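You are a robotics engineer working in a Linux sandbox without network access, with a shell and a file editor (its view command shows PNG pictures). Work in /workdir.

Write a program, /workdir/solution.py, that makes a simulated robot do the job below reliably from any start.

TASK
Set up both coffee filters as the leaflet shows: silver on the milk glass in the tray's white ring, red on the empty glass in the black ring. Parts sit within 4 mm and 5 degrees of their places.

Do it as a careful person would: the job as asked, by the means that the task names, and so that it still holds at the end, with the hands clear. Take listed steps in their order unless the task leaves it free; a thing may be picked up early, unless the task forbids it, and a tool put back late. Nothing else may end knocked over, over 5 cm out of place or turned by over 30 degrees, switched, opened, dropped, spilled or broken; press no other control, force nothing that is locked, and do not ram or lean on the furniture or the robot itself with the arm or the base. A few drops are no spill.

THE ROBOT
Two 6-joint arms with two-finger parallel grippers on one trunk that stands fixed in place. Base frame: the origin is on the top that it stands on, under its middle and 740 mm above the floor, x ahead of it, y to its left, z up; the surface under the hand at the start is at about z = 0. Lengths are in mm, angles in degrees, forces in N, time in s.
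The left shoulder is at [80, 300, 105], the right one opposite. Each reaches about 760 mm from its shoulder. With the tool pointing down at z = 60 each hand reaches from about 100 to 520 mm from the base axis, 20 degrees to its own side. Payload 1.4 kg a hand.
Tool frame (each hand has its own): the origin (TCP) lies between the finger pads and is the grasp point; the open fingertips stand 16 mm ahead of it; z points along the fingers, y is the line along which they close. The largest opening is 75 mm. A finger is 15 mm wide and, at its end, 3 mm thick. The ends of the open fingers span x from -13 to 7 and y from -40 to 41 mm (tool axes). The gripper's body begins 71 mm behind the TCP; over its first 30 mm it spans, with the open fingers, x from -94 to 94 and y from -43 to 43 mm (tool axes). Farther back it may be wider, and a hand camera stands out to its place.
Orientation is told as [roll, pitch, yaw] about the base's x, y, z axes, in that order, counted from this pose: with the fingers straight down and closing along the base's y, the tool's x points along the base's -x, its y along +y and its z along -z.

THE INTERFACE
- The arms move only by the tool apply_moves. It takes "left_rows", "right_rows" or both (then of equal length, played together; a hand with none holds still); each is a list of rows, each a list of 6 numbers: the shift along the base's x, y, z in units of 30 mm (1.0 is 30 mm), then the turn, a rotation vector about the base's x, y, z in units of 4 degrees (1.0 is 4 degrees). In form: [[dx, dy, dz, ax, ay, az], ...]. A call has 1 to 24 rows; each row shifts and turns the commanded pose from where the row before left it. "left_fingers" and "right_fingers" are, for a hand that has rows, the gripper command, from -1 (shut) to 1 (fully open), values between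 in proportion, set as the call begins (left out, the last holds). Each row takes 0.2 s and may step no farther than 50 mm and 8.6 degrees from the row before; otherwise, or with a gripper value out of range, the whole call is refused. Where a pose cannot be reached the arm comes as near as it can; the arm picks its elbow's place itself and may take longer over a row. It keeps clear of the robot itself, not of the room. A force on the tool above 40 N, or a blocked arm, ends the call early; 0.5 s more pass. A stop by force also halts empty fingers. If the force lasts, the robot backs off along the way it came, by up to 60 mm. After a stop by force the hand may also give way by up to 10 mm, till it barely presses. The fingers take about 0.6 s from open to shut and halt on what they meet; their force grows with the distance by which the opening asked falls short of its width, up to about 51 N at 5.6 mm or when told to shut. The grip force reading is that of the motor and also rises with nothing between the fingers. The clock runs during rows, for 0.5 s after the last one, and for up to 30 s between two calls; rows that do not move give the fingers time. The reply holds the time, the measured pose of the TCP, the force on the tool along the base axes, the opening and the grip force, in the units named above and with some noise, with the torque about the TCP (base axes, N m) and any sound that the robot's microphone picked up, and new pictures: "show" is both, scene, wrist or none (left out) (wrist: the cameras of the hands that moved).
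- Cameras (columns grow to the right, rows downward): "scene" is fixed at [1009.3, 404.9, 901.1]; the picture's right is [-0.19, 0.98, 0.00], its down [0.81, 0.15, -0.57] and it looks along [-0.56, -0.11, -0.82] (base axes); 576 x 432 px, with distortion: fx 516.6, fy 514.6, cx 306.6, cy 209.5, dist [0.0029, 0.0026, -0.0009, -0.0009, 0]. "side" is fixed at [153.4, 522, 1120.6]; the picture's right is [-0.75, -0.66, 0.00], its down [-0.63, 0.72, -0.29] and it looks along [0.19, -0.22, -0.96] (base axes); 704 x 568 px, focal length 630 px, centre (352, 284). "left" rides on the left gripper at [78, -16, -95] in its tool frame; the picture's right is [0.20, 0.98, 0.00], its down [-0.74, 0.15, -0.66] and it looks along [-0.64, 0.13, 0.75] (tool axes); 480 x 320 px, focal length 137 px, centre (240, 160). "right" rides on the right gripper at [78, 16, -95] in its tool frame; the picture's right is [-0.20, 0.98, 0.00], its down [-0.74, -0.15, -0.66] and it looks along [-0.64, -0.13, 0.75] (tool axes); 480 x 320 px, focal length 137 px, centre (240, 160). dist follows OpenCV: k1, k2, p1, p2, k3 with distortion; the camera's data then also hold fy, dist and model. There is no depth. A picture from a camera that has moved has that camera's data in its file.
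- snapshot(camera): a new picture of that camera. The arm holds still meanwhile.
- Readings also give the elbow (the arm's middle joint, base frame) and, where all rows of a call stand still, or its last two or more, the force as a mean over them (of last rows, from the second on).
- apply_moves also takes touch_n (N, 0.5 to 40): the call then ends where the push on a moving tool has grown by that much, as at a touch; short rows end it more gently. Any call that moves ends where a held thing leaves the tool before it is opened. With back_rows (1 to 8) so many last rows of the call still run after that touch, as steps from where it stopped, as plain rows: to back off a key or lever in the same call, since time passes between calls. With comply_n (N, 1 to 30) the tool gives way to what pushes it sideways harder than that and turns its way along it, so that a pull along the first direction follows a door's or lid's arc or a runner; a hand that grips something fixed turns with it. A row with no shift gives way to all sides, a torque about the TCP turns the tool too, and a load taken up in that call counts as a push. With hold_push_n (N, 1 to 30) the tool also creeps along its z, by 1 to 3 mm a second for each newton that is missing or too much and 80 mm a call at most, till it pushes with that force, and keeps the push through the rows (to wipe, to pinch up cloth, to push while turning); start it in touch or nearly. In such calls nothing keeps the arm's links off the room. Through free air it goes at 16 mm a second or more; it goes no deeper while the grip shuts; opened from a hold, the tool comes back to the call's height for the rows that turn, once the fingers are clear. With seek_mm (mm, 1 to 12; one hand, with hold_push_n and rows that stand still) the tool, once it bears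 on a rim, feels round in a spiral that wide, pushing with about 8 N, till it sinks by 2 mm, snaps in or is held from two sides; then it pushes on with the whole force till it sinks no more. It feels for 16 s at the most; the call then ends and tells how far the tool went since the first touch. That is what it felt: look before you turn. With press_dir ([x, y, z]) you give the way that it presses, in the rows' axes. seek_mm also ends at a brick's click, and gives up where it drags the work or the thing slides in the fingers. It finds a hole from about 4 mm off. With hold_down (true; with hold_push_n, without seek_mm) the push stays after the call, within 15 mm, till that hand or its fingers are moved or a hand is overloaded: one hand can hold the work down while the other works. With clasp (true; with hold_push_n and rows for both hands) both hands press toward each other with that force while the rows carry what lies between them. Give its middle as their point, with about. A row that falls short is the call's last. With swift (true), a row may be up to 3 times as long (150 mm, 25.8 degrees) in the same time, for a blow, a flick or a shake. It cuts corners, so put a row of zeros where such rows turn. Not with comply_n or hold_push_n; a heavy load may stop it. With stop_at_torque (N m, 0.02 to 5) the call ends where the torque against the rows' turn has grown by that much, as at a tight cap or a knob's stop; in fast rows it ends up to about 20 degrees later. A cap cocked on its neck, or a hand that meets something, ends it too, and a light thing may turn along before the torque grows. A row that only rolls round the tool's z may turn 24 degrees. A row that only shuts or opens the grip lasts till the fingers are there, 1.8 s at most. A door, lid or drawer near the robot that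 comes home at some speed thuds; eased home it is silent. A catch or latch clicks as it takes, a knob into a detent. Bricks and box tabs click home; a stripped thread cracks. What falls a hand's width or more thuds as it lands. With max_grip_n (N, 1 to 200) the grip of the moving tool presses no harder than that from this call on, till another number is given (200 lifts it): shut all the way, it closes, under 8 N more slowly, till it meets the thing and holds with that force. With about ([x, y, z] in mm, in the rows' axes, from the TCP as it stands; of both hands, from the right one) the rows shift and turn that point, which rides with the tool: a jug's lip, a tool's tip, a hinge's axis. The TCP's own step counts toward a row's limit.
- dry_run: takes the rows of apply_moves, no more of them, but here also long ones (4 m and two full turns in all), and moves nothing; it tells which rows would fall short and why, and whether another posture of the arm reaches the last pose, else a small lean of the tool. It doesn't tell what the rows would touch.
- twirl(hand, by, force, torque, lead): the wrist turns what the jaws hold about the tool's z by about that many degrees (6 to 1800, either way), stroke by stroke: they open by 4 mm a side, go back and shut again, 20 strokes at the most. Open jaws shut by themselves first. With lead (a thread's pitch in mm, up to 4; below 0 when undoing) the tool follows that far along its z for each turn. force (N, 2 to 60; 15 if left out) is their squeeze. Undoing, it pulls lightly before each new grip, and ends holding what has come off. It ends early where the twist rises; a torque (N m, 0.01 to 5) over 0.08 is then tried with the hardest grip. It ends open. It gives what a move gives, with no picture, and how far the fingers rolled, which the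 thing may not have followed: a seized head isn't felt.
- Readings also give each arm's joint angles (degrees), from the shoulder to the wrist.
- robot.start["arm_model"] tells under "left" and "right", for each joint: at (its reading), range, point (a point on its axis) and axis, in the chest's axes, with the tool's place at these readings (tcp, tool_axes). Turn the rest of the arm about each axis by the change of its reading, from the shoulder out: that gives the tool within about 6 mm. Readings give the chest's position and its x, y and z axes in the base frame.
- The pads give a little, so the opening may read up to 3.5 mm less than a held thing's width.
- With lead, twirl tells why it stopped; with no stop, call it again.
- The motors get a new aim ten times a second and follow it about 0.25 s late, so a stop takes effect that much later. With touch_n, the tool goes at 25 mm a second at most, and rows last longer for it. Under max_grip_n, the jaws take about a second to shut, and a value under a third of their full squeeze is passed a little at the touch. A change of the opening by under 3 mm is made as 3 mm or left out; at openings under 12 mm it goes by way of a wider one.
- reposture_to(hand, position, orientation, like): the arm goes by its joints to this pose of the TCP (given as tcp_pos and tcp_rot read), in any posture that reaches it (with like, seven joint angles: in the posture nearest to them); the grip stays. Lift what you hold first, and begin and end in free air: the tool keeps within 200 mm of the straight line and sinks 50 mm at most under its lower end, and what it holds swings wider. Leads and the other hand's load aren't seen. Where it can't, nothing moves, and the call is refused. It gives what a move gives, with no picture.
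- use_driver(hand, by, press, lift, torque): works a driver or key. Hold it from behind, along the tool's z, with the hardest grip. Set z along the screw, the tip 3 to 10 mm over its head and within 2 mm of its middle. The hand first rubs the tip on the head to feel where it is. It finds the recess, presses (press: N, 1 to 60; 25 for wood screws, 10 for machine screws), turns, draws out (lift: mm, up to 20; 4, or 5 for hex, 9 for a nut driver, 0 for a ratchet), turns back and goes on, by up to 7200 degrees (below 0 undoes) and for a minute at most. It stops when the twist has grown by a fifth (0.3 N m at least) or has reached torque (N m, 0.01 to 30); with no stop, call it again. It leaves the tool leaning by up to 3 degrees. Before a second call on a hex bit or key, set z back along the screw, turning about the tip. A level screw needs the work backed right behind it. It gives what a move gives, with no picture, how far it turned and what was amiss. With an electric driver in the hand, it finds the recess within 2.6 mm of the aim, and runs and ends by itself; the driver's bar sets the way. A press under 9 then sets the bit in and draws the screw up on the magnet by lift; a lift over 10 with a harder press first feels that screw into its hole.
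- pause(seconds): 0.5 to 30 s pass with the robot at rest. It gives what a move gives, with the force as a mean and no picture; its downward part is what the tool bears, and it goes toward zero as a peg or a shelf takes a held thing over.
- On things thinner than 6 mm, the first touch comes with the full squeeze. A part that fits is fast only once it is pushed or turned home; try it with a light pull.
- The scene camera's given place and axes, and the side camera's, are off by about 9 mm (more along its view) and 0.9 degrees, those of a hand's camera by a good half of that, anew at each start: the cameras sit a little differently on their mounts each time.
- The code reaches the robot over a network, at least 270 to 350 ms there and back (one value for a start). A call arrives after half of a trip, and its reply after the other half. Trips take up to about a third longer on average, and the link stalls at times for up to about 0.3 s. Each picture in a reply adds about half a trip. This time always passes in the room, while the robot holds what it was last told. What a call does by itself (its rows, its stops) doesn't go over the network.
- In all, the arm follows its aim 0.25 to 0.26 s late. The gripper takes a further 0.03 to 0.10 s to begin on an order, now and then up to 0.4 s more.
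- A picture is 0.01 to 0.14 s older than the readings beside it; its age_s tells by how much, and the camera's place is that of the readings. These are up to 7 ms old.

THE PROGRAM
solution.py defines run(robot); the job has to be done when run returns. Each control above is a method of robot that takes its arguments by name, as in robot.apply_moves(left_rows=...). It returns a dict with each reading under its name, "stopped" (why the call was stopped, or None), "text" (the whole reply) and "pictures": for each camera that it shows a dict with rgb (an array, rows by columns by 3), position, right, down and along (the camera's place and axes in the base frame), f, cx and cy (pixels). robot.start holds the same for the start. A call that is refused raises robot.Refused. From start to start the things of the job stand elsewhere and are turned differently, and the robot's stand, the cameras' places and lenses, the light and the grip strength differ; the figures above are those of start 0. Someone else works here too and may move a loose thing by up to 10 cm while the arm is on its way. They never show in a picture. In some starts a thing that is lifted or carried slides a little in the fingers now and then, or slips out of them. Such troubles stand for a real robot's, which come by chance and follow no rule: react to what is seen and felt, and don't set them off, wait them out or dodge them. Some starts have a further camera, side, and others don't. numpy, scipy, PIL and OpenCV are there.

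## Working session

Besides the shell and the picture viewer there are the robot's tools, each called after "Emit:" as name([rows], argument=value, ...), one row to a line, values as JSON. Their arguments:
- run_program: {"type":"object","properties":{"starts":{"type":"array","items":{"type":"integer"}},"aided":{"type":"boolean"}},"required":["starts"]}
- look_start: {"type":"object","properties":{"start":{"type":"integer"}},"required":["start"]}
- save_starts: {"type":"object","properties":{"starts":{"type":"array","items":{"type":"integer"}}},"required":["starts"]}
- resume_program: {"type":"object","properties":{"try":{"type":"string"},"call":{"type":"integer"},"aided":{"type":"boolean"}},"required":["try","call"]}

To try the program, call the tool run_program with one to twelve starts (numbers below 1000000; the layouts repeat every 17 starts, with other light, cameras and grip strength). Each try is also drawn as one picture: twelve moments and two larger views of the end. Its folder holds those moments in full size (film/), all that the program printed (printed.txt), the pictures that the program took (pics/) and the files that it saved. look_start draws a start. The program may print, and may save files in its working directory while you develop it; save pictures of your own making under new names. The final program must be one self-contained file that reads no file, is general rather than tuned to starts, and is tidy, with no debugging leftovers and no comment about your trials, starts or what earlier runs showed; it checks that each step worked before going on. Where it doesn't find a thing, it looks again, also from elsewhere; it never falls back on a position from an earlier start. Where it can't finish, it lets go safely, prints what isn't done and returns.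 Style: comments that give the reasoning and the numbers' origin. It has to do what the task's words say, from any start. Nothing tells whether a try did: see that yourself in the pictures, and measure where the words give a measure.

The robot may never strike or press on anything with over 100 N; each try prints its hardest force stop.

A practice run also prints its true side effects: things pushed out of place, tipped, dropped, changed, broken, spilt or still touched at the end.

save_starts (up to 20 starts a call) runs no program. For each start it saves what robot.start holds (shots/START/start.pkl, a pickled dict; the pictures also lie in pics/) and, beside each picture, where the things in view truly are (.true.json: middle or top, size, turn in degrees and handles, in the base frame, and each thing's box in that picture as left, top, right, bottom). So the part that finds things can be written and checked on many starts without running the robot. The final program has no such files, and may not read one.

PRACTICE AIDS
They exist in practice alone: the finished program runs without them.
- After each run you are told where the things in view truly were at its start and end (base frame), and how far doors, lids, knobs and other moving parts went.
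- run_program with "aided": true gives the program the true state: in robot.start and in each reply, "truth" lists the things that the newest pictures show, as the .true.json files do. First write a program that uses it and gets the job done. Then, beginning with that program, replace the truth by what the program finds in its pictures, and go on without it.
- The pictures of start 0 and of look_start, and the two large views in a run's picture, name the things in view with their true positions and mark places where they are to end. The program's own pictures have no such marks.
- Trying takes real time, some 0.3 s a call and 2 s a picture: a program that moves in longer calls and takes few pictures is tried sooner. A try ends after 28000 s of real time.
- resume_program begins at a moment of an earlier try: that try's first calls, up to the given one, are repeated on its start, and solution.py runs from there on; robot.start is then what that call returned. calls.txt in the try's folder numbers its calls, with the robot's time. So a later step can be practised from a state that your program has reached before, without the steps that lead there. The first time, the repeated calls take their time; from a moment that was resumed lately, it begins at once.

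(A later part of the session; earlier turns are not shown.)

```bash
cd /workdir; cat src/a_kin.py src/b_see.py
```

```text
"""Sets up two Vietnamese coffee filters on their glasses, guided by the hand cameras."""
from functools import lru_cache
from types import SimpleNamespace

import cv2
import numpy as np
from scipy.sparse.csgraph import dijkstra
from scipy.spatial.transform import Rotation

# ---------------------------------------------------------------------------------------
# The arms.  Lengths are in mm and angles in degrees; link lengths are those of arm_model.
# ---------------------------------------------------------------------------------------
SIDE = {'left': 1, 'right': -1}
LIMITS = np.array([[-145, 170], [-85, 115], [22, 172], [-85, 85], [5, 175], [-114, 114]])
UPPER_ARM, FOREARM = 264.0, np.array([245.0, 0, 60])
WRIST, HAND = np.array([0, 0, -74.0]), np.array([-44, 0, -166.3])
DOWN = np.diag([-1.0, 1, -1])           # the tool's axes with the fingers straight down
UP = np.array([0.0, 0, 1])


def turn(axis, angle):
    """Rotation matrices about x, y or z (0, 1, 2) for any array of angles."""
    angle = np.radians(angle)
    i, j = (axis + 1) % 3, (axis + 2) % 3
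    m = np.zeros(np.shape(angle) + (3, 3))
    m[..., axis, axis] = 1
    m[..., i, i] = m[..., j, j] = np.cos(angle)
    m[..., j, i] = np.sin(angle)
    m[..., i, j] = -np.sin(angle)
    return m


def twist(small):
    """Rotation matrices for small turns about x, y and z."""
    return turn(0, small[..., 0]) @ turn(1, small[..., 1]) @ turn(2, small[..., 2])


def apply(matrix, vector):
    return (matrix @ np.asarray(vector, float)[..., None])[..., 0]


def norm(vector):
    return np.linalg.norm(vector, axis=-1)


def unit(vector):
    return vector / np.maximum(norm(vector), 1e-9)[..., None]


def bearing(vector):
    return np.degrees(np.arctan2(vector[..., 1], vector[..., 0]))


def attitude(heading, tilt, roll=0.0):
    """Tool axes with the fingers raised by tilt from straight down, toward heading."""
    return turn(2, heading) @ turn(1, -np.asarray(tilt)) @ turn(2, roll) @ DOWN


def foot(side):
    return np.array([60.0, 300.0 * side, 0.0])


def forward(side, q):
    """TCP, tool axes, and a point on and the direction of each joint's axis."""
    q = np.moveaxis(np.asarray(q, float), -1, 0)
    swing = turn(2, -side * q[0])
    shoulder = foot(side) + swing @ [20, 0, 105]
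    elbow = shoulder + swing @ turn(1, q[1]) @ [0, 0, UPPER_ARM]
    wrist = elbow + swing @ turn(1, q[1] + q[2] - 90) @ FOREARM
    pitch = swing @ turn(1, q[1] + q[2] + q[3] - 180)
    knuckle = wrist + pitch @ WRIST
    hand = pitch @ turn(0, side * (q[4] - 90)) @ turn(2, side * q[5])
    across = swing[..., 1]
    points = np.stack([0 * elbow + foot(side), shoulder, elbow, wrist, knuckle, knuckle], -2)
    axes = np.stack([-side * swing[..., 2], across, across, across,
                     side * pitch[..., 0], side * hand[..., 2]], -2)
    return knuckle + hand @ HAND, hand @ DOWN, points, axes


def inverse(side, position, axes):
    """Joint angles (elbow up) for a tool pose; NaN where the arm is too short."""
    hand = axes @ DOWN
    knuckle = position - hand @ HAND - foot(side)
    swing = bearing(knuckle)
    m = turn(2, -swing) @ hand
    pitch = np.arctan2(m[..., 0, 2], m[..., 2, 2])
    out = norm(knuckle[..., :2]) - 20 - WRIST[2] * np.sin(pitch)
    up = knuckle[..., 2] - 105 - WRIST[2] * np.cos(pitch)
    fore = norm(FOREARM)
    cosine = (out ** 2 + up ** 2 - UPPER_ARM ** 2 - fore ** 2) / (2 * UPPER_ARM * fore)
    bend = np.arccos(np.where(np.abs(cosine) < 1, cosine, np.nan))
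    lift = np.arctan2(out, up) - np.arctan2(fore * np.sin(bend), UPPER_ARM + fore * cosine)
    elbow = bend + np.arctan2(FOREARM[2], FOREARM[0])
    return np.degrees(np.stack([
        -side * np.radians(swing), lift, elbow, pitch + np.pi - lift - elbow,
        np.pi / 2 - side * np.arcsin(np.clip(m[..., 1, 2], -1, 1)),
        side * np.arctan2(m[..., 1, 0], m[..., 1, 1])], -1))


def refined(side, q, position, axes):
    """Joint readings are rounded to 0.1 degrees; the reading of the tool's pose adds what was lost."""
    tcp, tool, points, directions = forward(side, q)
    slopes = np.c_[np.radians(np.cross(directions, tcp - points)), directions]
    misses = np.r_[position - tcp, Rotation.from_matrix(axes @ tool.T).as_rotvec(degrees=True)]
    return q + np.linalg.solve(slopes @ slopes.T + np.eye(6), slopes @ misses)


def in_range(q):
    return np.all((q > LIMITS[:, 0]) & (q < LIMITS[:, 1]), axis=-1)


def gravity_load(side, q):
    """Torque of the links' weights about each joint (N m), from rough link masses (kg)."""
    _, tool, points, axes = forward(side, q)
    p = np.moveaxis(points, -2, 0)
    links = [((p[1] + p[2]) / 2, 1.47), ((p[2] + p[3]) / 2, 0.98), (0.3 * p[3] + 0.7 * p[4], 0.47),
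             (p[4] + 20 * tool[..., 2], 0.4), (p[4] + 75 * tool[..., 2], 0.5)]
    load = np.zeros(np.shape(q))
    for last, (centre, mass) in enumerate(links, 1):
        torque = np.cross(centre[..., None, :] - points, [0, 0, -9.81e-3 * mass])
        load[..., :last + 1] += (torque * axes).sum(-1)[..., :last + 1]
    return load


# The readings come from the motors, so the true pose differs from them.  The difference is
# described by the numbers below, which are fitted to the pictures while the job is done.
# Each row: what it is, its usual value and its spread, both measured on this kind of arm.
OFFSET, SHIFT, LEAN = slice(0, 6), slice(6, 9), slice(9, 12)
CAMERA_SHIFT, CAMERA_TURN, SAG, PLAY = slice(12, 15), slice(15, 18), slice(18, 24), slice(24, 30)
USUAL, SPREAD = np.hstack([
    [[0] * 6, [0.5, 0.6, 0.6, 3, 2.5, 2.5]],                            # zero of each joint
    [[0] * 3, [15] * 3],                                                # place of the foot
    [[0, -0.9, 0], [0.4, 0.4, 0.3]],                                    # lean of the foot
    [[0] * 3, [4] * 3],                                                 # camera on its mount
    [[0] * 3, [0.4] * 3],
    [[0, 0.05, 0.04, 0.4, 0.3, 0], [0.001, 0.03, 0.03, 0.2, 0.2, 0.001]],   # degrees per N m
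    [[0.15, 0.03, 0.02, 0.02, 0.06, 0.07], [0.07, 0.03, 0.03, 0.04, 0.05, 0.05]]])  # gear play


class Arm:
    """What is known of one arm: its errors, and where it was last sent and last read."""

    def __init__(self, name):
        self.name, self.side = name, SIDE[name]
        self.errors = USUAL.copy()
        self.mount = np.array([78, -16 * self.side, -95.3])      # the camera, in tool axes
        along = unit(np.array([-0.6428, 0.1335 * self.side, 0.7544]))
        right = unit(np.cross(along, UP))
        self.lens = np.array([right, np.cross(along, right), along])
        self.q = self.aim = self.width = self.held = self.table = None
        self.slack = np.zeros(6)                                 # the side each gear's play lies on
        # A joint comes to rest short of its aim: by this much either way, about this middle.
        self.friction, self.bias = np.array([0.45, 0.85, 0.95, 0.85, 0.7, 0.6]), np.zeros(6)

    def true_joints(self, q, slack=0.0, errors=None):
        e = self.errors if errors is None else errors
        return q + e[..., OFFSET] + e[..., SAG] * gravity_load(self.side, q) + e[..., PLAY] * slack

    def stand(self, points, errors=None):
        """Moves points from where the foot is said to stand to where it does."""
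        e = self.errors if errors is None else errors
        return foot(self.side) + e[..., SHIFT] + apply(twist(e[..., LEAN]), points - foot(self.side))

    def tool(self, q, slack=0.0, errors=None):
        """True TCP and tool axes at readings q."""
        e = self.errors if errors is None else errors
        position, axes = forward(self.side, self.true_joints(q, slack, e))[:2]
        return self.stand(position, e), twist(e[..., LEAN]) @ axes

    def camera(self, q, slack=0.0, errors=None):
        """True place of the camera, and its right, down and along as rows."""
        e = self.errors if errors is None else errors
        position, axes = self.tool(q, slack, e)
        lens = self.lens @ np.swapaxes(axes @ twist(e[..., CAMERA_TURN]), -1, -2)
        return position + apply(axes, self.mount + e[..., CAMERA_SHIFT]), lens

    def joints_for(self, position, axes):
        """The readings at which the tool truly has this pose."""
        back = twist(self.errors[LEAN]).T
        position = foot(self.side) + apply(back, position - foot(self.side) - self.errors[SHIFT])
        true = inverse(self.side, position, back @ axes)
        q = true - self.errors[OFFSET]
        return q + true - self.true_joints(q)

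    def point(self, q, point):
        """Where a point given in tool axes truly is."""
        position, axes = self.tool(q, self.slack)
        return position + apply(axes, point)

    def raised(self, q, point, height):
        """The readings with the point that much higher by the shoulder alone."""
        lever = norm((self.point(q, point) - foot(self.side))[..., :2]) - 20
        return q - np.degrees(height / lever)[..., None] * np.eye(6)[1]

    def steered(self, q, point, target):
        """The readings that bring the point to the target by the shoulder, which lowers it, and
        the two wrist joints that swing it; what these cannot do is left undone."""
        joints = np.eye(6)[[1, 3, 4]]
        for _ in range(3):
            here = self.point(q, point)
            slopes = (self.point(q + 0.01 * joints, point) - here) / 0.01
            q = q + np.linalg.solve(slopes @ slopes.T + 0.3 * np.eye(3), slopes @ (target - here)) @ joints
        return q


# ---------------------------------------------------------------------------------------
# The parts.  All are bodies of revolution; points are (radius, height above the underside),
# measured in close pictures.
# ---------------------------------------------------------------------------------------
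NEAR, FAR, ALL = 1, -1, 0


class Shape:
    """section: the solid's cross-section; circles: the edges that show, with the half that
    does; walls: mantles that give a straight outline; spots: where which colour lies, as
    (colour, radius, height, angle to either side of the camera's direction)."""

    def __init__(self, section, circles, walls, spots, clear=False):
        self.section, self.circles, self.walls, self.spots = np.array(section, float), circles, walls, spots
        self.radius, self.height = self.section.max(0)
        self.middle = np.mean([z for _, z, _ in circles])
        solid = np.zeros((400, 240), np.uint8)                       # cells of 0.25 mm
        if not clear:
            cv2.fillPoly(solid, [np.int32(self.section * 64)], 1, shift=4)
        self.solid = cv2.erode(solid, np.ones((3, 3), np.uint8))

    def hides(self, points, eye):
        """Whether the part lies between these points and the eye (in its own frame)."""
        steps = points[:, None] + unit(eye - points)[:, None] * np.arange(1.0, 100)[:, None]
        r, z = norm(steps[..., :2]) * 4, steps[..., 2] * 4
        return self.solid[np.int32(np.clip(z, 0, 399)), np.int32(np.clip(r, 0, 239))].any(1)

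    def outline(self, eye, count, sunk=None):
        """Points and tangents of the edges that show from the eye, with the part sunk so far
        into another."""
        facing, away = np.arctan2(eye[1], eye[0]), norm(eye[:2])
        points, tangents = [], []
        for r, z, half in self.circles:
            n = count if r > 15 else count // 3
            a = (np.arange(n) + 0.5) * 2 * np.pi / n
            a = facing + a[half * (np.cos(a) * away - r) >= 0]
            points.append(np.c_[r * np.cos(a), r * np.sin(a), z + 0 * a])
            tangents.append(np.c_[-np.sin(a), np.cos(a), 0 * a])
        for r0, z0, r1, z1 in self.walls:
            slope = (r1 - r0) / (z1 - z0)
            graze = (r0 + slope * (eye[2] - z0)) / away
            n = max(2, int((z1 - z0) * count / 200))
            z = z0 + (np.arange(n) + 0.5) * (z1 - z0) / n
            for a in facing + np.arccos(graze) * np.array([1, -1]) if abs(graze) < 1 else ():
                out = np.array([np.cos(a), np.sin(a), 0])
                points.append(np.outer(r0 + slope * (z - z0), out) + np.outer(z, UP))
                tangents.append(np.tile(slope * out + UP, (n, 1)))
        points, tangents = np.vstack(points), np.vstack(tangents)
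        shown = ~self.hides(points, eye) & (points[:, 2] >= (sunk or 0))
        return points[shown], tangents[shown]


def circle(radius, height, angles):
    angles = np.radians(angles)
    return np.c_[radius * np.cos(angles), radius * np.sin(angles), height + 0 * angles]


def glass(filling):
    milk = [(23.2, 28, ALL)] if filling == 'milk' else []
    return Shape([(0, 0), (24.1, 0), (29, 82), (0, 82)],
                 [(29, 82, ALL), (26.2, 82, ALL), (28.4, 73, NEAR), (28.7, 77, NEAR), (24.1, 0, NEAR)] + milk,
                 [(24.1, 0, 29, 82)], [(filling, 10, 28, 150), ('band', 28.5, 75, 50), ('table', 35, 0, 90)], True)


def ring(colour):
    return Shape([(28.6, 0), (32, 0), (32, 10), (28.6, 10)],
                 [(32, 0, ALL), (32, 10, ALL), (28.6, 10, ALL), (28.6, 0, ALL)], [],
                 [(colour, 30.3, 9, 160), ('wood', 43, 0, 110), ('wood', 0, 2, 0)])


def filter_parts(colour, paint, wall):
    saucer = Shape([(0, 0), (24, 0), (24, 7), (42, 7), (42, 9), (29.4, 9), (29.4, 18), (27.8, 18), (27.8, 8), (0, 8)],
                   [(42, 7, NEAR), (42, 9, FAR), (29.4, 9, ALL), (29.4, 18, ALL), (27.8, 18, ALL), (27.8, 8, ALL)],
                   [(29.4, 9, 29.4, 18)], [(paint, 36, 9, 120), (paint, 10, 14, 150), ('table', 52, 0, 110)])
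    chamber = Shape([(0, 0), (24.6, 0), (25, 52), (23.8, 52), (23.8, 16.4), (0, 16.4)],
                    [(24.6, 0, ALL), (25.9, 52, FAR), (23.8, 52, ALL), (23.8, 16.4, ALL)],
                    [(24.7, 0, 25, 52)], [(wall, 25, 24, 50), ('dark', 10, 52, 150), ('table', 35, 0, 90)])
    tamper = Shape([(0, 0), (22.7, 0), (22.7, 2), (2.9, 2), (2.9, 25), (5.9, 25), (5.9, 38), (0, 38)],
                   [(22.7, 0, NEAR), (22.7, 2, FAR), (5.4, 38, FAR)], [(2.9, 2, 2.9, 25), (5.9, 25, 5.9, 38)],
                   [(paint, 15, 2, 140), (wall, 0, 32, 0), ('table', 31, 0, 120)])
    lid = Shape([(0, 0), (22, 0), (22, 7), (28.4, 7), (28.4, 8.3), (6.9, 13), (6.9, 31), (0, 31)],
                [(28.4, 7.5, NEAR), (28.4, 8.3, FAR), (5.9, 13, NEAR), (5.9, 31, FAR)], [(6.9, 13, 6.9, 31)],
                [(paint, 21, 10, 120), ('black', 0, 25, 0), ('table', 38, 0, 110)])
    return {f'{colour} {kind}': shape for kind, shape in
            (('saucer', saucer), ('chamber', chamber), ('tamper', tamper), ('lid', lid))}


PARTS = {'milk glass': glass('milk'), 'empty glass': glass('clear'),
         **filter_parts('silver', 'pale', 'steel'), **filter_parts('red', 'red', 'red')}
RINGS = {'white ring': ring('white'), 'black ring': ring('black')}
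SHAPES = {**PARTS, **RINGS}
TRAY_FLOOR = 9.0

# Colours are told from that of the table top, which takes out each camera's cast and gain:
# ranges of log(red / green), log(blue / green) and log(green), less the table's.
COLOURS = {'table': [(-9, 0.15), (-0.15, 9), (-9, 9)], 'red': [(0.9, 9), (-9, 9), (-9, 9)],
           'pale': [(0.27, 0.65), (-0.18, 9), (-0.4, 9)], 'steel': [(0.15, 0.75), (-0.3, 9), (-9, 9)],
           'dark': [(0.28, 9), (-9, 9), (-9, -0.3)], 'black': [(0.2, 0.85), (-0.22, 9), (-9, -0.4)],
           'white': [(0.25, 0.6), (-0.15, 9), (0, 9)], 'wood': [(0.5, 1.0), (-9, -0.16), (-9, 9)],
           'milk': [(0.27, 0.6), (-0.25, -0.08), (0, 9)], 'band': [(-9, 0.35), (-9, -0.1), (-9, -0.1)],
           'clear': [(0.12, 0.5), (-0.09, 9), (-0.3, 0.3)], 'paper': [(0.35, 0.65), (-0.16, 9), (0.05, 9)]}


def likeness(tint, colour):
    """1 within the colour's ranges, fading out beyond them."""
    low, high = np.float32(COLOURS[colour]).T
    beyond = np.maximum(np.maximum(low - tint, tint - high), 0) / np.float32([0.08, 0.05, 0.15])
    return np.exp(-0.5 * (beyond ** 2).sum(-1))


@lru_cache(None)
def template(name, elevation, sunk):
    """Outline and spots as seen from 250 mm along +x, so many degrees above the table.  Colours
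    are needed only to tell the parts apart while they stand on the table (sunk is None)."""
    shape = SHAPES[name]
    eye = turn(1, -elevation) @ [250, 0, 0] + shape.middle * UP
    spots = [(colour, circle(r, z, np.linspace(-spread, spread, 6 if r else 1)))
             for colour, r, z, spread in (shape.spots if sunk is None else [])]
    return *shape.outline(eye, 24, sunk), spots


def finger_corners(width):
    """Corners of both fingers in tool axes: wedges, straight on the camera's side."""
    corners = np.array([[7, 0, 16], [-5, 0, 16], [7, 3, 16], [-5, 3, 16], [7, 6, -2], [-41, 0, -20],
                        [-80, 0, -45], [-98, 0, -55], [-98, 20, -55], [7, 26, -42], [7, 26, -66], [7, 0, -66]])
    return [(corners + [0, width / 2, 0]) * [1, sign, 1] for sign in (1, -1)]


def skin(held):
    """Points on the outside of a held part, in tool axes."""
    points = np.vstack([circle(r, z, np.arange(0, 360, 22.5)) for r, z in SHAPES[held.name].section if r > 20])
    return held.place + points @ frame_about(held.axis).T


def box_corners(x, y, z):
    return np.array([[a, b, c] for a in x for b in y for c in z], float)


def sample(image, pixels, how=cv2.INTER_LINEAR):
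    """Values of an image at an (n, m, 2) array of pixels; 0 outside it."""
    pixels = np.float32(np.clip(pixels, -9, 9999))
    return np.concatenate([cv2.remap(image, pixels[i:i + 30000], None, how) for i in range(0, len(pixels), 30000)])


def raw_tint(rgb):
    log = np.log(cv2.GaussianBlur(np.float32(rgb), (0, 0), 0.6) + 6)
    return np.dstack([log[..., 0] - log[..., 1], log[..., 2] - log[..., 1], log[..., 1]])


class View:
    """One picture of a hand camera, with the means to find the parts in it."""

    def __init__(self, arm, picture):
        self.arm, self.q, self.slack, self.width = arm, arm.q, arm.slack, arm.width
        self.f, self.centre = picture['f'], np.array([picture['cx'], picture['cy']]) - 0.5
        self.rgb, self.kept = picture['rgb'], {}
        self.place()

    def place(self, held=None):
        """Takes up the arm's newest calibration, and marks where the hand and its load are in the way."""
        self.eye, self.lens = self.arm.camera(self.q, self.slack)
        self.tcp, self.axes = self.arm.tool(self.q, self.slack)
        self.open = np.ones(self.rgb.shape[:2], np.float32)
        body = [box_corners((-98, 7), (-44, 44), (-56, -70)), box_corners((-75, -12), (-46, 46), (-60, -140))]
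        for corners in finger_corners(self.width) + body + ([skin(held)] if held else []):
            self.cover(self.tcp + corners @ self.axes.T)
        return self

    def cover(self, points):
        """Leaves out the pixels of a convex body, and 3 more all round."""
        points = points[(points - self.eye) @ self.lens[2] > 5]
        if len(points) > 2:
            hull = cv2.convexHull(np.int32(np.clip(self.pixels(points), -5000, 5000) * 16))
            cv2.fillConvexPoly(self.open, hull, 0, shift=4)
            cv2.polylines(self.open, [hull], True, 0, 6, shift=4)

    def table_tint(self):
        """The table is the least red thing in the half of the picture that looks down."""
        tint = raw_tint(self.rgb)[:len(self.rgb) // 2].reshape(-1, 3)
        return np.median(tint[tint[:, 0] < np.percentile(tint[:, 0], 35)], axis=0)

    def develop(self, table):
        """Colours relative to the table, and each pixel's edge direction as a doubled angle."""
        own = self.table_tint()
        if abs(own[0] - table[0]) < 0.08:
            table = np.r_[table[:2], own[2]]                 # exposure differs between pictures
        self.tint = raw_tint(self.rgb) - np.float32(table)
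        self.image = cv2.GaussianBlur(np.float32(self.rgb), (0, 0), 0.6) * np.float32(150 / np.exp(table[2]))
        smooth = cv2.GaussianBlur(self.image, (0, 0), 0.6)
        gx, gy = (cv2.Sobel(smooth, -1, i, 1 - i, scale=1 / 8) for i in (1, 0))
        xx, yy, xy = (gx * gx).sum(2), (gy * gy).sum(2), (gx * gy).sum(2)
        self.grain = max(3.0, 2.5 * np.sqrt(np.percentile(xx + yy, 30)))
        self.edges = np.dstack([xx - yy, 2 * xy]) / np.float32(xx + yy + self.grain ** 2)[..., None]
        return self

    def pixels(self, points):
        seen = (points - self.eye) @ self.lens.T
        return seen[..., :2] / np.maximum(seen[..., 2:], 1) * self.f + self.centre

    def ground(self, pixels, height=0.0):
        """Where the rays of these pixels meet a level plane (far away if they do not)."""
        rays = np.c_[(pixels - self.centre) / self.f, np.ones(len(pixels))] @ self.lens
        return self.eye + rays * ((height - self.eye[2]) / np.minimum(rays[:, 2], -1e-3))[:, None]

    def shows(self, points):
        return sample(self.open, self.pixels(points)[:, None])[:, 0] > 0.5

    def across(self, points, tangents):
        """Pixels of outline points, and the outline's normals there."""
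        pixels = self.pixels(points)
        return pixels, unit(self.pixels(points + 0.5 * tangents) - pixels)[..., ::-1] * [-1, 1]

    def agreement(self, pixels, normals):
        """How well the picture's edges follow outlines (0 to 1), and what share is in view."""
        edges, seen = sample(self.edges, pixels), sample(self.open, pixels)
        x, y = normals[..., 0], normals[..., 1]
        total = (seen * (edges[..., 0] * (x * x - y * y) + edges[..., 1] * 2 * x * y)).sum(1)
        return total / np.maximum(seen.sum(1), 0.4 * seen.shape[1]), seen.mean(1)

    def scores(self, name, places, sunk=None):
        """How much the picture looks like this part upright at each place, and the share in view."""
        to_eye = self.eye - places - SHAPES[name].middle * UP
        elevations = np.int32(np.degrees(np.arcsin(unit(to_eye)[:, 2])) // 6 * 6 + 3)
        scores, shares = np.zeros((2, len(places)))
        for elevation in np.unique(elevations):
            points, tangents, spots = template(name, int(elevation), sunk)
            chosen = np.flatnonzero(elevations == elevation)
            facing = np.swapaxes(turn(2, bearing(to_eye[chosen])), 1, 2)
            colours = np.ones(len(chosen))
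            for colour, spot in spots:
                pixels = self.pixels(places[chosen, None] + spot @ facing)
                seen = sample(self.open, pixels)
                match = (seen * likeness(sample(self.tint, pixels), colour)).sum(1)
                colours *= np.sqrt(np.maximum((match + 0.1) / (seen.sum(1) + 0.15), 0.04))
            if len(places) > 1000:                    # in a wide search colour sifts first
                chosen, facing, colours = (a[colours > 0.3] for a in (chosen, facing, colours))
            if len(chosen):
                edges, shares[chosen] = self.agreement(*self.across(places[chosen, None] + points @ facing,
                                                                    tangents @ facing))
                scores[chosen] = np.maximum(edges, 0) * colours
        return scores, shares

    def best_near(self, name, place, reach, sunk=None):
        """The best place within reach of a guess, on a grid of about a pixel."""
        step = max(norm(place - self.eye) / self.f, reach / 25)
        steps = np.arange(-np.ceil(reach / step), np.ceil(reach / step) + 1) * step
        places = place + box_corners(steps, steps, [0])
        scores, shares = self.scores(name, places, sunk)
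        best = np.argmax(scores * np.minimum(shares + 0.4, 1))
        return places[best], scores[best], shares[best]

    def best_pose(self, name, middle, axis, sunk, shifts, leans, pivot):
        """The fit of a part that may have shifted by any of the shifts and, about the pivot,
        turned by any of the leans (rotation vectors).  A smaller change is preferred a little."""
        shape, frame = SHAPES[name], frame_about(axis)
        points, tangents = shape.outline((self.eye - middle) @ frame + shape.middle * UP, 36, sunk)
        points, tangents = middle - pivot + (points - shape.middle * UP) @ frame.T, tangents @ frame.T
        turns, merits = Rotation.from_rotvec(leans, degrees=True).as_matrix(), []
        for turned in turns:
            pixels, normals = self.across(pivot + points @ turned.T + shifts[:, None], tangents @ turned.T)
            merits.append(self.agreement(pixels, normals)[0])
        merits = np.array(merits) - 0.004 * (norm(leans)[:, None] + norm(shifts))
        i, j = np.unravel_index(np.argmax(merits), merits.shape)
        middle, axis = pivot + turns[i] @ (middle - pivot) + shifts[j], turns[i] @ axis
        return self.fit(name, middle - shape.middle * axis, axis, sunk, lean=4, shift=4)

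    def guesses(self, name, count=3):
        """The likeliest places for a part on all the table in view, up to 750 mm away."""
        rows, columns = self.open.shape
        pixels = box_corners(np.arange(0, columns, 2), np.arange(0, rows, 2), [0])[:, :2]
        middle = SHAPES[name].middle
        places = self.ground(pixels, middle + (TRAY_FLOOR if name in RINGS else 0))
        busy = cv2.blur(norm(self.edges), (25, 25))[::2, ::2].T.ravel() > 0.12
        places = places[busy & (norm(places - self.eye) < 750) & self.shows(places)] - middle * UP
        scores, shares = self.scores(name, places)
        scores, found = scores * np.minimum(shares + 0.2, 1), []
        while len(found) < count and len(places) and scores.max() > 0.12:
            place = places[np.argmax(scores)]
            scores[norm(places - place) < 50] = 0
            found.append(self.best_near(name, place, 6))
        return found

    def guessed(self, name):
        """The guesses, searched for once and then kept by their pixels as calibration improves."""
        middle = SHAPES[name].middle * UP
        if name not in self.kept:
            self.kept[name] = [(self.pixels(place + middle), (place + middle)[2], score, share)
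                               for place, score, share in self.guesses(name)]
        return [(self.ground(pixel[None], height)[0] - middle, score, share)
                for pixel, height, score, share in self.kept[name]]

    def nearest_edges(self, pixels, normals, reach):
        """Distance along each normal to the edge nearby, and whether there is one."""
        steps = np.arange(-reach - 0.5, reach + 0.6, 0.25)
        values = sample(self.image, pixels[:, None] + normals[:, None] * steps[:, None], cv2.INTER_LANCZOS4)
        slope, steps = norm(values[:, 2:] - values[:, :-2]) * 2, steps[1:-1]
        left, mid, right = slope[:, :-2], slope[:, 1:-1], slope[:, 2:]
        merit = ((mid > left) & (mid >= right)) * np.minimum(mid, 25) * np.exp(-1.4 * (steps[1:-1] / reach) ** 2)
        left, mid, right = (a[np.arange(len(a)), merit.argmax(1)] for a in (left, mid, right))
        shift = steps[1 + merit.argmax(1)] + 0.125 * (left - right) / np.minimum(left - 2 * mid + right, -1e-6)
        return shift, (merit.max(1) > 0) & (mid > self.grain)

    def fit(self, name, place, axis=UP, sunk=None, lean=1.5, shift=15.0, reaches=(2.0, 1.5, 1.0, 1.0)):
        """Fits a part's outline to the edges, from a guess that is good to about a pixel.

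        lean and shift are how far the axis and the place may be from the guess.  The result
        has the spread of the part's middle, which is widest along the line of sight."""
        shape = SHAPES[name]
        first = frame = frame_about(axis)
        start = middle = place + shape.middle * axis
        change, prior = np.zeros(5), np.array([shift] * 3 + [lean] * 2) ** -2.0
        count = int(np.clip(9000 / norm(middle - self.eye), 24, 72))
        for reach in reaches:
            points, tangents = shape.outline((self.eye - middle) @ frame + shape.middle * UP, count, sunk)
            arms = (points - shape.middle * UP) @ frame.T
            pixels, normals = self.across(middle + arms, tangents @ frame.T)
            seen = sample(cv2.erode(self.open, None, borderValue=0, iterations=2), pixels[:, None])[:, 0] > 0.5
            misses, found = self.nearest_edges(pixels, normals, reach)
            depth = np.maximum((middle + arms - self.eye) @ self.lens[2], 1)
            pull = np.c_[normals * self.f, -(normals * (pixels - self.centre)).sum(1)] @ self.lens / depth[:, None]
            slopes = np.c_[pull, np.radians(np.cross(arms, pull) @ first[:, :2])]
            step = np.zeros(5)
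            for _ in range(4):                       # edges are good to half a pixel, some are strays
                weights = seen * found / 0.5 ** 2 / (1 + ((misses - slopes @ step) / (0.4 * reach)) ** 2)
                information = slopes.T @ (slopes * weights[:, None]) + np.diag(prior)
                step = np.linalg.solve(information, slopes.T @ (weights * misses) - prior * change)
            change += step
            middle, frame = start + change[:3], first @ twist(np.r_[change[3:], 0])
        quality, share = self.agreement(pixels[None], normals[None])
        return SimpleNamespace(name=name, view=self, middle=middle, axis=frame[:, 2],
                               place=middle - shape.middle * frame[:, 2], quality=quality[0], share=share[0],
                               spread=np.linalg.inv(information)[:3, :3])


def frame_about(axis):
    """Axes whose z is the given one."""
    across = unit(np.cross(axis, np.eye(3)[np.argmin(np.abs(axis))]))
    return np.c_[across, np.cross(axis, across), axis]
```

```bash
cd /workdir; cat src/c_map.py src/d_room.py
```

```text
# ---------------------------------------------------------------------------------------
# The map: where the things are, fitted together with the arms' errors.
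# ---------------------------------------------------------------------------------------
class Mark:
    """A thing at rest in one place.  Each sighting of it also calibrates the arm that saw it."""

    def __init__(self, name, place, level, sunk=None):
        self.name, self.shape, self.place = name, SHAPES[name], np.array(place, float)
        self.level, self.sunk = level, sunk        # the height it rests at, and how deep in its seat
        self.sightings = []

    def add(self, fit):
        view = fit.view
        seen = view.lens @ (fit.middle - view.eye)
        # Beyond the edge noise: 0.3 px across, the arm's 0.3 mm, and 2.5 % in a depth told by size.
        spread = (view.lens @ fit.spread @ view.lens.T + np.outer(seen, seen) * 0.025 ** 2
                  + np.eye(3) * (0.3 ** 2 + (0.3 * norm(seen) / view.f) ** 2))
        self.sightings.append((view.arm, view.q, view.slack, seen, np.linalg.inv(np.linalg.cholesky(spread))))

    @property
    def middle(self):
        return self.place + self.shape.middle * UP


def fused(fits, middle, spreads):
    """The best estimate of a part's middle from close fits and from where it is expected, give or
    take these spreads along x, y and z.  Close up, size tells the depth to about 1.2 %."""
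    information, pull = np.diag(np.power(spreads, -2.0)), np.zeros(3)
    for fit in fits:
        sight = fit.middle - fit.view.eye
        weight = np.linalg.inv(fit.spread + np.outer(sight, sight) * 0.012 ** 2 + 0.15 ** 2 * np.eye(3))
        information, pull = information + weight, pull + weight @ (fit.middle - middle)
    return middle + np.linalg.solve(information, pull)


def adjust(arms, marks, tolerances=(2.5, 2.5)):
    """Least squares over the arms' errors and the marks' places; sightings that miss by more
    than the tolerance (in their own spreads) count less and less."""
    marks, size = [mark for mark in marks if mark.sightings], len(USUAL)
    first = size * len(arms)
    for tolerance in tolerances:
        information = np.diag(np.r_[np.tile(SPREAD ** -2.0, len(arms)), np.tile([1e-6, 1e-6, 0.5 ** -2], len(marks))])
        pull = -information @ np.concatenate([arm.errors - USUAL for arm in arms]
                                             + [(mark.place[2] - mark.level) * UP for mark in marks])
        for a, arm in enumerate(arms):
            rows = [(m, mark.middle, *sighting[1:])
                    for m, mark in enumerate(marks) for sighting in mark.sightings if sighting[0] is arm]
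            if not rows:
                continue
            index, middles, q, slack, seen, scale = (np.array(column) for column in zip(*rows))
            trials = arm.errors + np.vstack([np.zeros(size), 1e-3 * np.eye(size)])
            eyes, lenses = arm.camera(q, slack, trials[:, None])
            misses = apply(scale, apply(lenses, middles - eyes) - seen)
            slopes = np.zeros((len(rows), 3, len(pull)))
            slopes[:, :, a * size:(a + 1) * size] = np.moveaxis(misses[1:] - misses[0], 0, -1) / 1e-3
            for row, m in enumerate(index):
                slopes[row, :, first + 3 * m:first + 3 * m + 3] = scale[row] @ lenses[0, row]
            weights = np.repeat(1 / (1 + (norm(misses[0]) / tolerance) ** 2), 3)
            slopes = slopes.reshape(-1, len(pull))
            information += slopes.T @ (slopes * weights[:, None])
            pull -= slopes.T @ (weights * misses[0].ravel())
        step = np.linalg.solve(information, pull)
        for a, arm in enumerate(arms):
            arm.errors = arm.errors + step[a * size:(a + 1) * size]
        for mark, move in zip(marks, step[first:].reshape(-1, 3)):
            mark.place = mark.place + move


def level_of(name):
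    return TRAY_FLOOR if name in RINGS else 0.0


def first_calibration(arms, views):
    """Each thing is there only once, so its surest guesses in different pictures belong together,
    although arms that are degrees off put them up to 100 mm apart."""
    marks = []
    for name in SHAPES:
        sure = [(view, place, score) for view in views for place, score, share in view.guessed(name)[:1]
                if score > 0.55 and share > 0.7]
        if sure:
            centre = max((place for _, place, _ in sure),
                         key=lambda c: sum(score ** 3 for _, place, score in sure if norm(place - c) < 60))
            marks.append(Mark(name, centre, level_of(name)))
            for view, place, _ in sure:
                if norm(place - centre) < 100:
                    marks[-1].add(view.fit(name, place, lean=4, shift=30, reaches=(3, 2, 1.5, 1)))
    adjust(arms, marks, (60, 30, 15, 8, 4, 2.5, 2.5))


def evidence(views, name, place):
    """The three best pictures' say on a guess: a stain or a mirror image fits from one side only."""
    middle = (place + SHAPES[name].middle * UP)[None]
    found = [view.best_near(name, place, 2 + norm(place - view.eye) / 70) for view in views
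             if norm(place - view.eye) < 800 and view.shows(middle)[0]]
    found = sorted(((score * min(1, share + 0.2), place) for place, score, share in found), key=lambda f: -f[0])[:3]
    weights = [weight * score for weight, (score, _) in zip((0.45, 0.33, 0.22), found)]
    if sum(weights) == 0:
        return 0, place
    return sum(weights), np.average([place for _, place in found], axis=0, weights=weights)


def has_room(name, place, marks):
    return all(norm((place - mark.place)[:2]) > SHAPES[name].radius + mark.shape.radius - 8 for mark in marks)


def identify(views, names, taken=()):
    """Marks for those of the named things that the pictures show, surest first, one to a place."""
    options, marks = [], {}
    for name in names:
        tried = []
        guesses = [guess for view in views for guess in view.guessed(name)]
        for place, score, _ in sorted(guesses, key=lambda guess: -guess[1] * guess[2]):
            if len(tried) < 8 and all(norm(place - other) > 15 for other in tried):
                tried.append(place)
                options.append((name, *evidence(views, name, place)))
    for name, score, place in sorted(options, key=lambda option: -option[1]):
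        if name not in marks and score > 0.4 and has_room(name, place, [*marks.values(), *taken]):
            marks[name] = Mark(name, place, level_of(name))
            marks[name].score = score  # DEV
    return marks


def measure(view, mark, reach=2.0, share=0.6):
    """The fit of a thing if that share of it shows within reach of its mark, else None."""
    distance = norm(mark.place - view.eye)
    if distance > 520 or view.scores(mark.name, mark.place[None], mark.sunk)[1] < share - 0.1:
        return None
    place, score, shown = view.best_near(mark.name, mark.place, reach + distance / 70, mark.sunk)
    if score < 0.4 or shown < share:
        log('  no', mark.name, 'score', score, 'shown', shown, 'dist', distance) if share < 0.6 else 0  # DEV
        return None
    fit = view.fit(mark.name, place, sunk=mark.sunk)
    return fit if fit.quality > 0.45 else None


# ---------------------------------------------------------------------------------------
# The room: what the arms must stay clear of.
# ---------------------------------------------------------------------------------------
SHUT = 8.0          # opening of an idle hand: narrow, but the fingers do not press on each other


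def leaflet_points(across, up):
    """Points in the plane of the A3 leaflet (420 x 297), which leans back over a 193 mm foot."""
    return np.array([[-96 + 0.452 * u, a, 0.892 * u] for a in across for u in up])


def find_leaflet(views):
    """Middle (x, y) and the direction of its back: white paper within its outline, none outside."""
    inside = leaflet_points(np.linspace(-200, 200, 7), (8, 70, 140))
    outside = np.vstack([leaflet_points((-228, 228), (10, 45, 80, 115, 150)),
                         box_corners([-114], np.linspace(-200, 200, 7), [0])])
    foot_edge, side_edges = leaflet_points(np.linspace(-200, 200, 11), [0]), leaflet_points((-210, 210), range(10, 290, 30))
    border = np.vstack([foot_edge, side_edges])
    along = np.array([[0, 1, 0]] * len(foot_edge) + [[0.452, 0, 0.892]] * len(side_edges))
    papers = [cv2.GaussianBlur(likeness(view.tint, 'paper'), (0, 0), 1.5) for view in views]

    def merit(poses, with_edges):
        facing, middles = np.swapaxes(turn(2, poses[:, 2]), 1, 2), (poses * [1, 1, 0])[:, None]
        sums, counts = np.zeros((2, 3, len(poses)))
        for view, paper in zip(views, papers):
            for i, points in enumerate((inside, outside)):
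                pixels = view.pixels(middles + points @ facing)
                seen = sample(view.open, pixels)
                sums[i] += (seen * sample(paper, pixels)).sum(1)
                counts[i] += seen.sum(1)
            if with_edges:
                agreement, share = view.agreement(*view.across(middles + border @ facing, along @ facing))
                sums[2] += agreement * share * len(border)
                counts[2] += share * len(border)
        return [1, -1, 1] @ (sums / (counts + 20))

    poses = box_corners(np.arange(350, 900, 20), np.arange(-500, 501, 20), np.arange(-66, 67, 6))
    best = poses[np.argmax(merit(poses, False))]
    for step in (8, 4, 2):
        poses = best + box_corners(*[np.arange(-4, 5) * step] * 3) * [1, 1, 0.25]
        merits = merit(poses, True)
        best = poses[np.argmax(merits)]
    return best, merits.max()


def find_wall(views, leaflet):
    """Normal and distance of the table's far edge, where the wall rises.  The leaflet stands
    with its back to it, so the edge lies behind the leaflet and runs about the same way."""
    lines = box_corners(leaflet[2] + np.arange(-24, 25), np.arange(60, 400, 5), [0])
    frames = np.swapaxes(turn(2, lines[:, 0]), 1, 2)
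    middles = leaflet * [1, 1, 0] + frames[:, 0] * lines[:, 1:2]
    contrast = np.zeros(len(lines))
    for view in views:
        table = likeness(view.tint, 'table')
        near, far = (view.pixels(middles[:, None] + box_corners([x], np.arange(-900, 901, 40), [0]) @ frames)
                     for x in (-15, 15))
        contrast += (sample(view.open, near) * sample(view.open, far) * (sample(table, near) - sample(table, far))).sum(1)
    best = np.argmax(contrast)
    return frames[best, 0], middles[best] @ frames[best, 0]


@lru_cache(None)
def hand_balls(side, width):
    """Balls (x, y, z, radius) in tool axes that fill the fingers, the body and the camera."""
    finger = np.array([[4, 1.5, 13, 3], [-3, 1.5, 13, 3], [1, 2, 4, 6], [-2, 4, -8, 9], [-4, 9, -25, 13],
                       [-5, 13, -48, 15], [-20, 4, -7, 6], [-32, 7, -22, 10], [-55, 9, -38, 12], [-85, 9, -56, 14]])
    finger = finger + [0, width / 2, 0, 0]
    body = [[x, y, -74, 19] for x in (-80, -44, -10) for y in (-27, 0, 27)] + [[-44, 0, z, 32] for z in (-105, -135)]
    camera = [[81, -17 * side, -98, 16], [50, -11 * side, -102, 8], [20, -6 * side, -105, 8]]
    return np.vstack([finger, finger * [1, -1, 1, 1], body, camera])


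def arm_balls(arm, q, width, held=None):
    """Middles and radii of balls that fill the arm, and what it holds, at any array of readings."""
    tcp, axes, points, directions = forward(arm.side, arm.true_joints(q))
    balls = hand_balls(arm.side, round(width))
    if held:
        balls = np.vstack([balls, np.insert(skin(held), 3, 1.0, axis=1)])
    _, shoulder, elbow, wrist, knuckle, _ = np.moveaxis(points, -2, 0)
    links = [knuckle, knuckle + 50 * arm.side * directions[..., 4, :], (shoulder + elbow) / 2]
    links += [elbow + (wrist - elbow) * part for part in np.linspace(0, 1, 5)]
    middles = np.concatenate([tcp[..., None, :] + balls[:, :3] @ np.swapaxes(axes, -1, -2), np.stack(links, -2)], -2)
    return arm.stand(middles), np.r_[balls[:, 3], [45.0] * len(links)]


def to_cylinder(points, centre, radius, top):
    out, up = np.hypot(points[..., 0] - centre[0], points[..., 1] - centre[1]) - radius, points[..., 2] - top
    return np.hypot(np.maximum(out, 0), np.maximum(up, 0)) + np.minimum(np.maximum(out, up), 0)


class Room:
    def __init__(self):
        self.marks, self.leaflet, self.wall = {}, None, None
        self.parking = {}                    # where each arm waits while the other one works

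    def distance(self, points, ignore=()):
        """From points to the nearest thing that stands on the table or behind it."""
        # The head's post stands on the origin and leans back; the arms' feet have flat plates.
        # Their radii include the distance that the robot keeps from itself.
        lean = points + np.maximum(points[..., 2:] - 60, 0) * [0.33, 0, 0]
        gaps = [to_cylinder(points, (0, 0), 52, 90), to_cylinder(lean, (0, 0), 32, 900)]
        for side in SIDE.values():
            gaps.append(to_cylinder(points, foot(side), 62, 128))
            gaps += [to_cylinder(points, foot(side) + [0, y, 0], 48, 5) for y in (-65, 65)]
        for name, mark in self.marks.items():
            if name not in ignore and name in PARTS:
                gaps.append(to_cylinder(points, mark.place, mark.shape.radius, mark.place[2] + mark.shape.height))
        if 'tray' not in ignore and all(name in self.marks for name in RINGS):
            # The tray is 260 x 140 x 20 mm, with its rings on its long axis.
            white, black = (self.marks[name].place * [1, 1, 0] for name in RINGS)
            beyond = np.abs((points - (white + black) / 2) @ turn(2, bearing(black - white))) - [130, 70, 20]
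            gaps.append(norm(np.maximum(beyond, 0)) + np.minimum(beyond.max(-1), 0))
        if self.leaflet is not None:
            x, y, z = np.moveaxis((points - self.leaflet * [1, 1, 0]) @ turn(2, self.leaflet[2]), -1, 0)
            beyond = np.stack([0.452 * z - 0.892 * (x + 96), np.abs(y) - 210, np.maximum(x - 96, z - 265)], -1)
            gaps.append(norm(np.maximum(beyond, 0)) + np.minimum(beyond.max(-1), 0) - 5)
        if self.wall is not None:
            # A shelf stands out from the wall above the height of the wrist.
            gaps.append(self.wall[1] - 15 - points @ self.wall[0] - np.clip(points[..., 2] - 370, 0, 70))
        return np.min(gaps, axis=0)

    def clearance(self, arm, q, width, held=None, ignore=()):
        """The least gap round the arm at each of these readings, and its lowest point."""
        middles, radii = arm_balls(arm, q, width, held)
        lowest = (middles[..., 2] - radii).min(-1)
        # The upper arm rises from its own foot, so that ball is left out here.
        gaps = np.delete(self.distance(middles, ignore) - radii, -6, -1).min(-1)
        other = next(other for other in self.parking if other is not arm)
        for middle, radius in zip(*arm_balls(other, self.parking[other], SHUT)):
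            if (radius > 14 or radius == 6) and norm(middles - middle).min() < 150:
                gaps = np.minimum(gaps, (norm(middles - middle) - radii).min(-1) - radius - 15)
        # The table's height is known best of all, so a small gap to it counts for more.
        return np.minimum(gaps, lowest + 10), lowest

    def route(self, arm, goal, chance):
        """Joint readings to pass on the way to goal, or None: the cheapest path through random
        poses, where narrow gaps and low flight cost extra.  Legs are tested only when needed."""
        ends = np.array([arm.q, goal])
        tcp, axes = arm.tool(ends)
        out = tcp - foot(arm.side)
        azimuths, count = bearing(out), 240
        # Turning the tool about the vertical alone keeps what it holds upright.
        which, azimuth = chance.integers(2, size=count), chance.uniform(azimuths.min() - 20, azimuths.max() + 20, count)
        turned = turn(2, azimuth - azimuths[which] + chance.normal(0, 20, count)) @ axes[which]
        if not arm.held:
            turned[::3] = attitude(azimuth[::3], 25)
        radius, height = chance.uniform([170, 130], [max(400, *norm(out[:, :2])), 280], (count, 2)).T
        spots = foot(arm.side) + apply(turn(2, azimuth), np.c_[radius, 0 * radius, height])
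        rises = box_corners([0, -0.06], [0], [30, 60, 100, 140])
        above = tcp[:, None] + out[:, None] * [1, 1, 0] * rises[:, :1] + rises * UP
        vias = np.vstack([arm.joints_for(spots, turned), arm.joints_for(above, axes[:, None]).reshape(-1, 6)])
        vias = vias[in_range(vias)]
        nodes = np.vstack([ends, vias[self.clearance(arm, vias, arm.width, arm.held)[0] > 12]])
        least = min(8, self.clearance(arm, ends, arm.width, arm.held)[0].min() - 3)
        lengths = norm((nodes[:, None] - nodes) * [6, 6, 5, 3, 2, 1.5]) + 1          # about mm at the tool
        costs, tested = lengths + 60, np.zeros(lengths.shape, bool)
        for _ in range(400):
            before, path = dijkstra(costs, indices=0, return_predecessors=True)[1], [1]
            while path[0] > 0:
                path.insert(0, before[path[0]])
            legs = [leg for leg in zip(path, path[1:]) if not tested[leg]]
            if path[0] < 0 or not legs:
                return nodes[path[1:]] if path[0] == 0 else None
            for a, b in legs:
                q = np.linspace(nodes[a], nodes[b], int(lengths[a, b] / 15) + 3)
                gaps, lowest = self.clearance(arm, q, arm.width, arm.held)
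                extra = (np.maximum(35 - gaps, 0) / 8) ** 2 + np.maximum(100 - lowest, 0) / 40
                if arm.held:
                    upright = (arm.tool(q)[1] @ arm.held.axis)[:, 2]
                    extra += 200 * np.maximum(upright[[0, -1]].min() - upright, 0)
                costs[a, b] = costs[a, b] + lengths[a, b] * extra.mean() if gaps.min() > least else np.inf
                tested[a, b] = True
        return None
```

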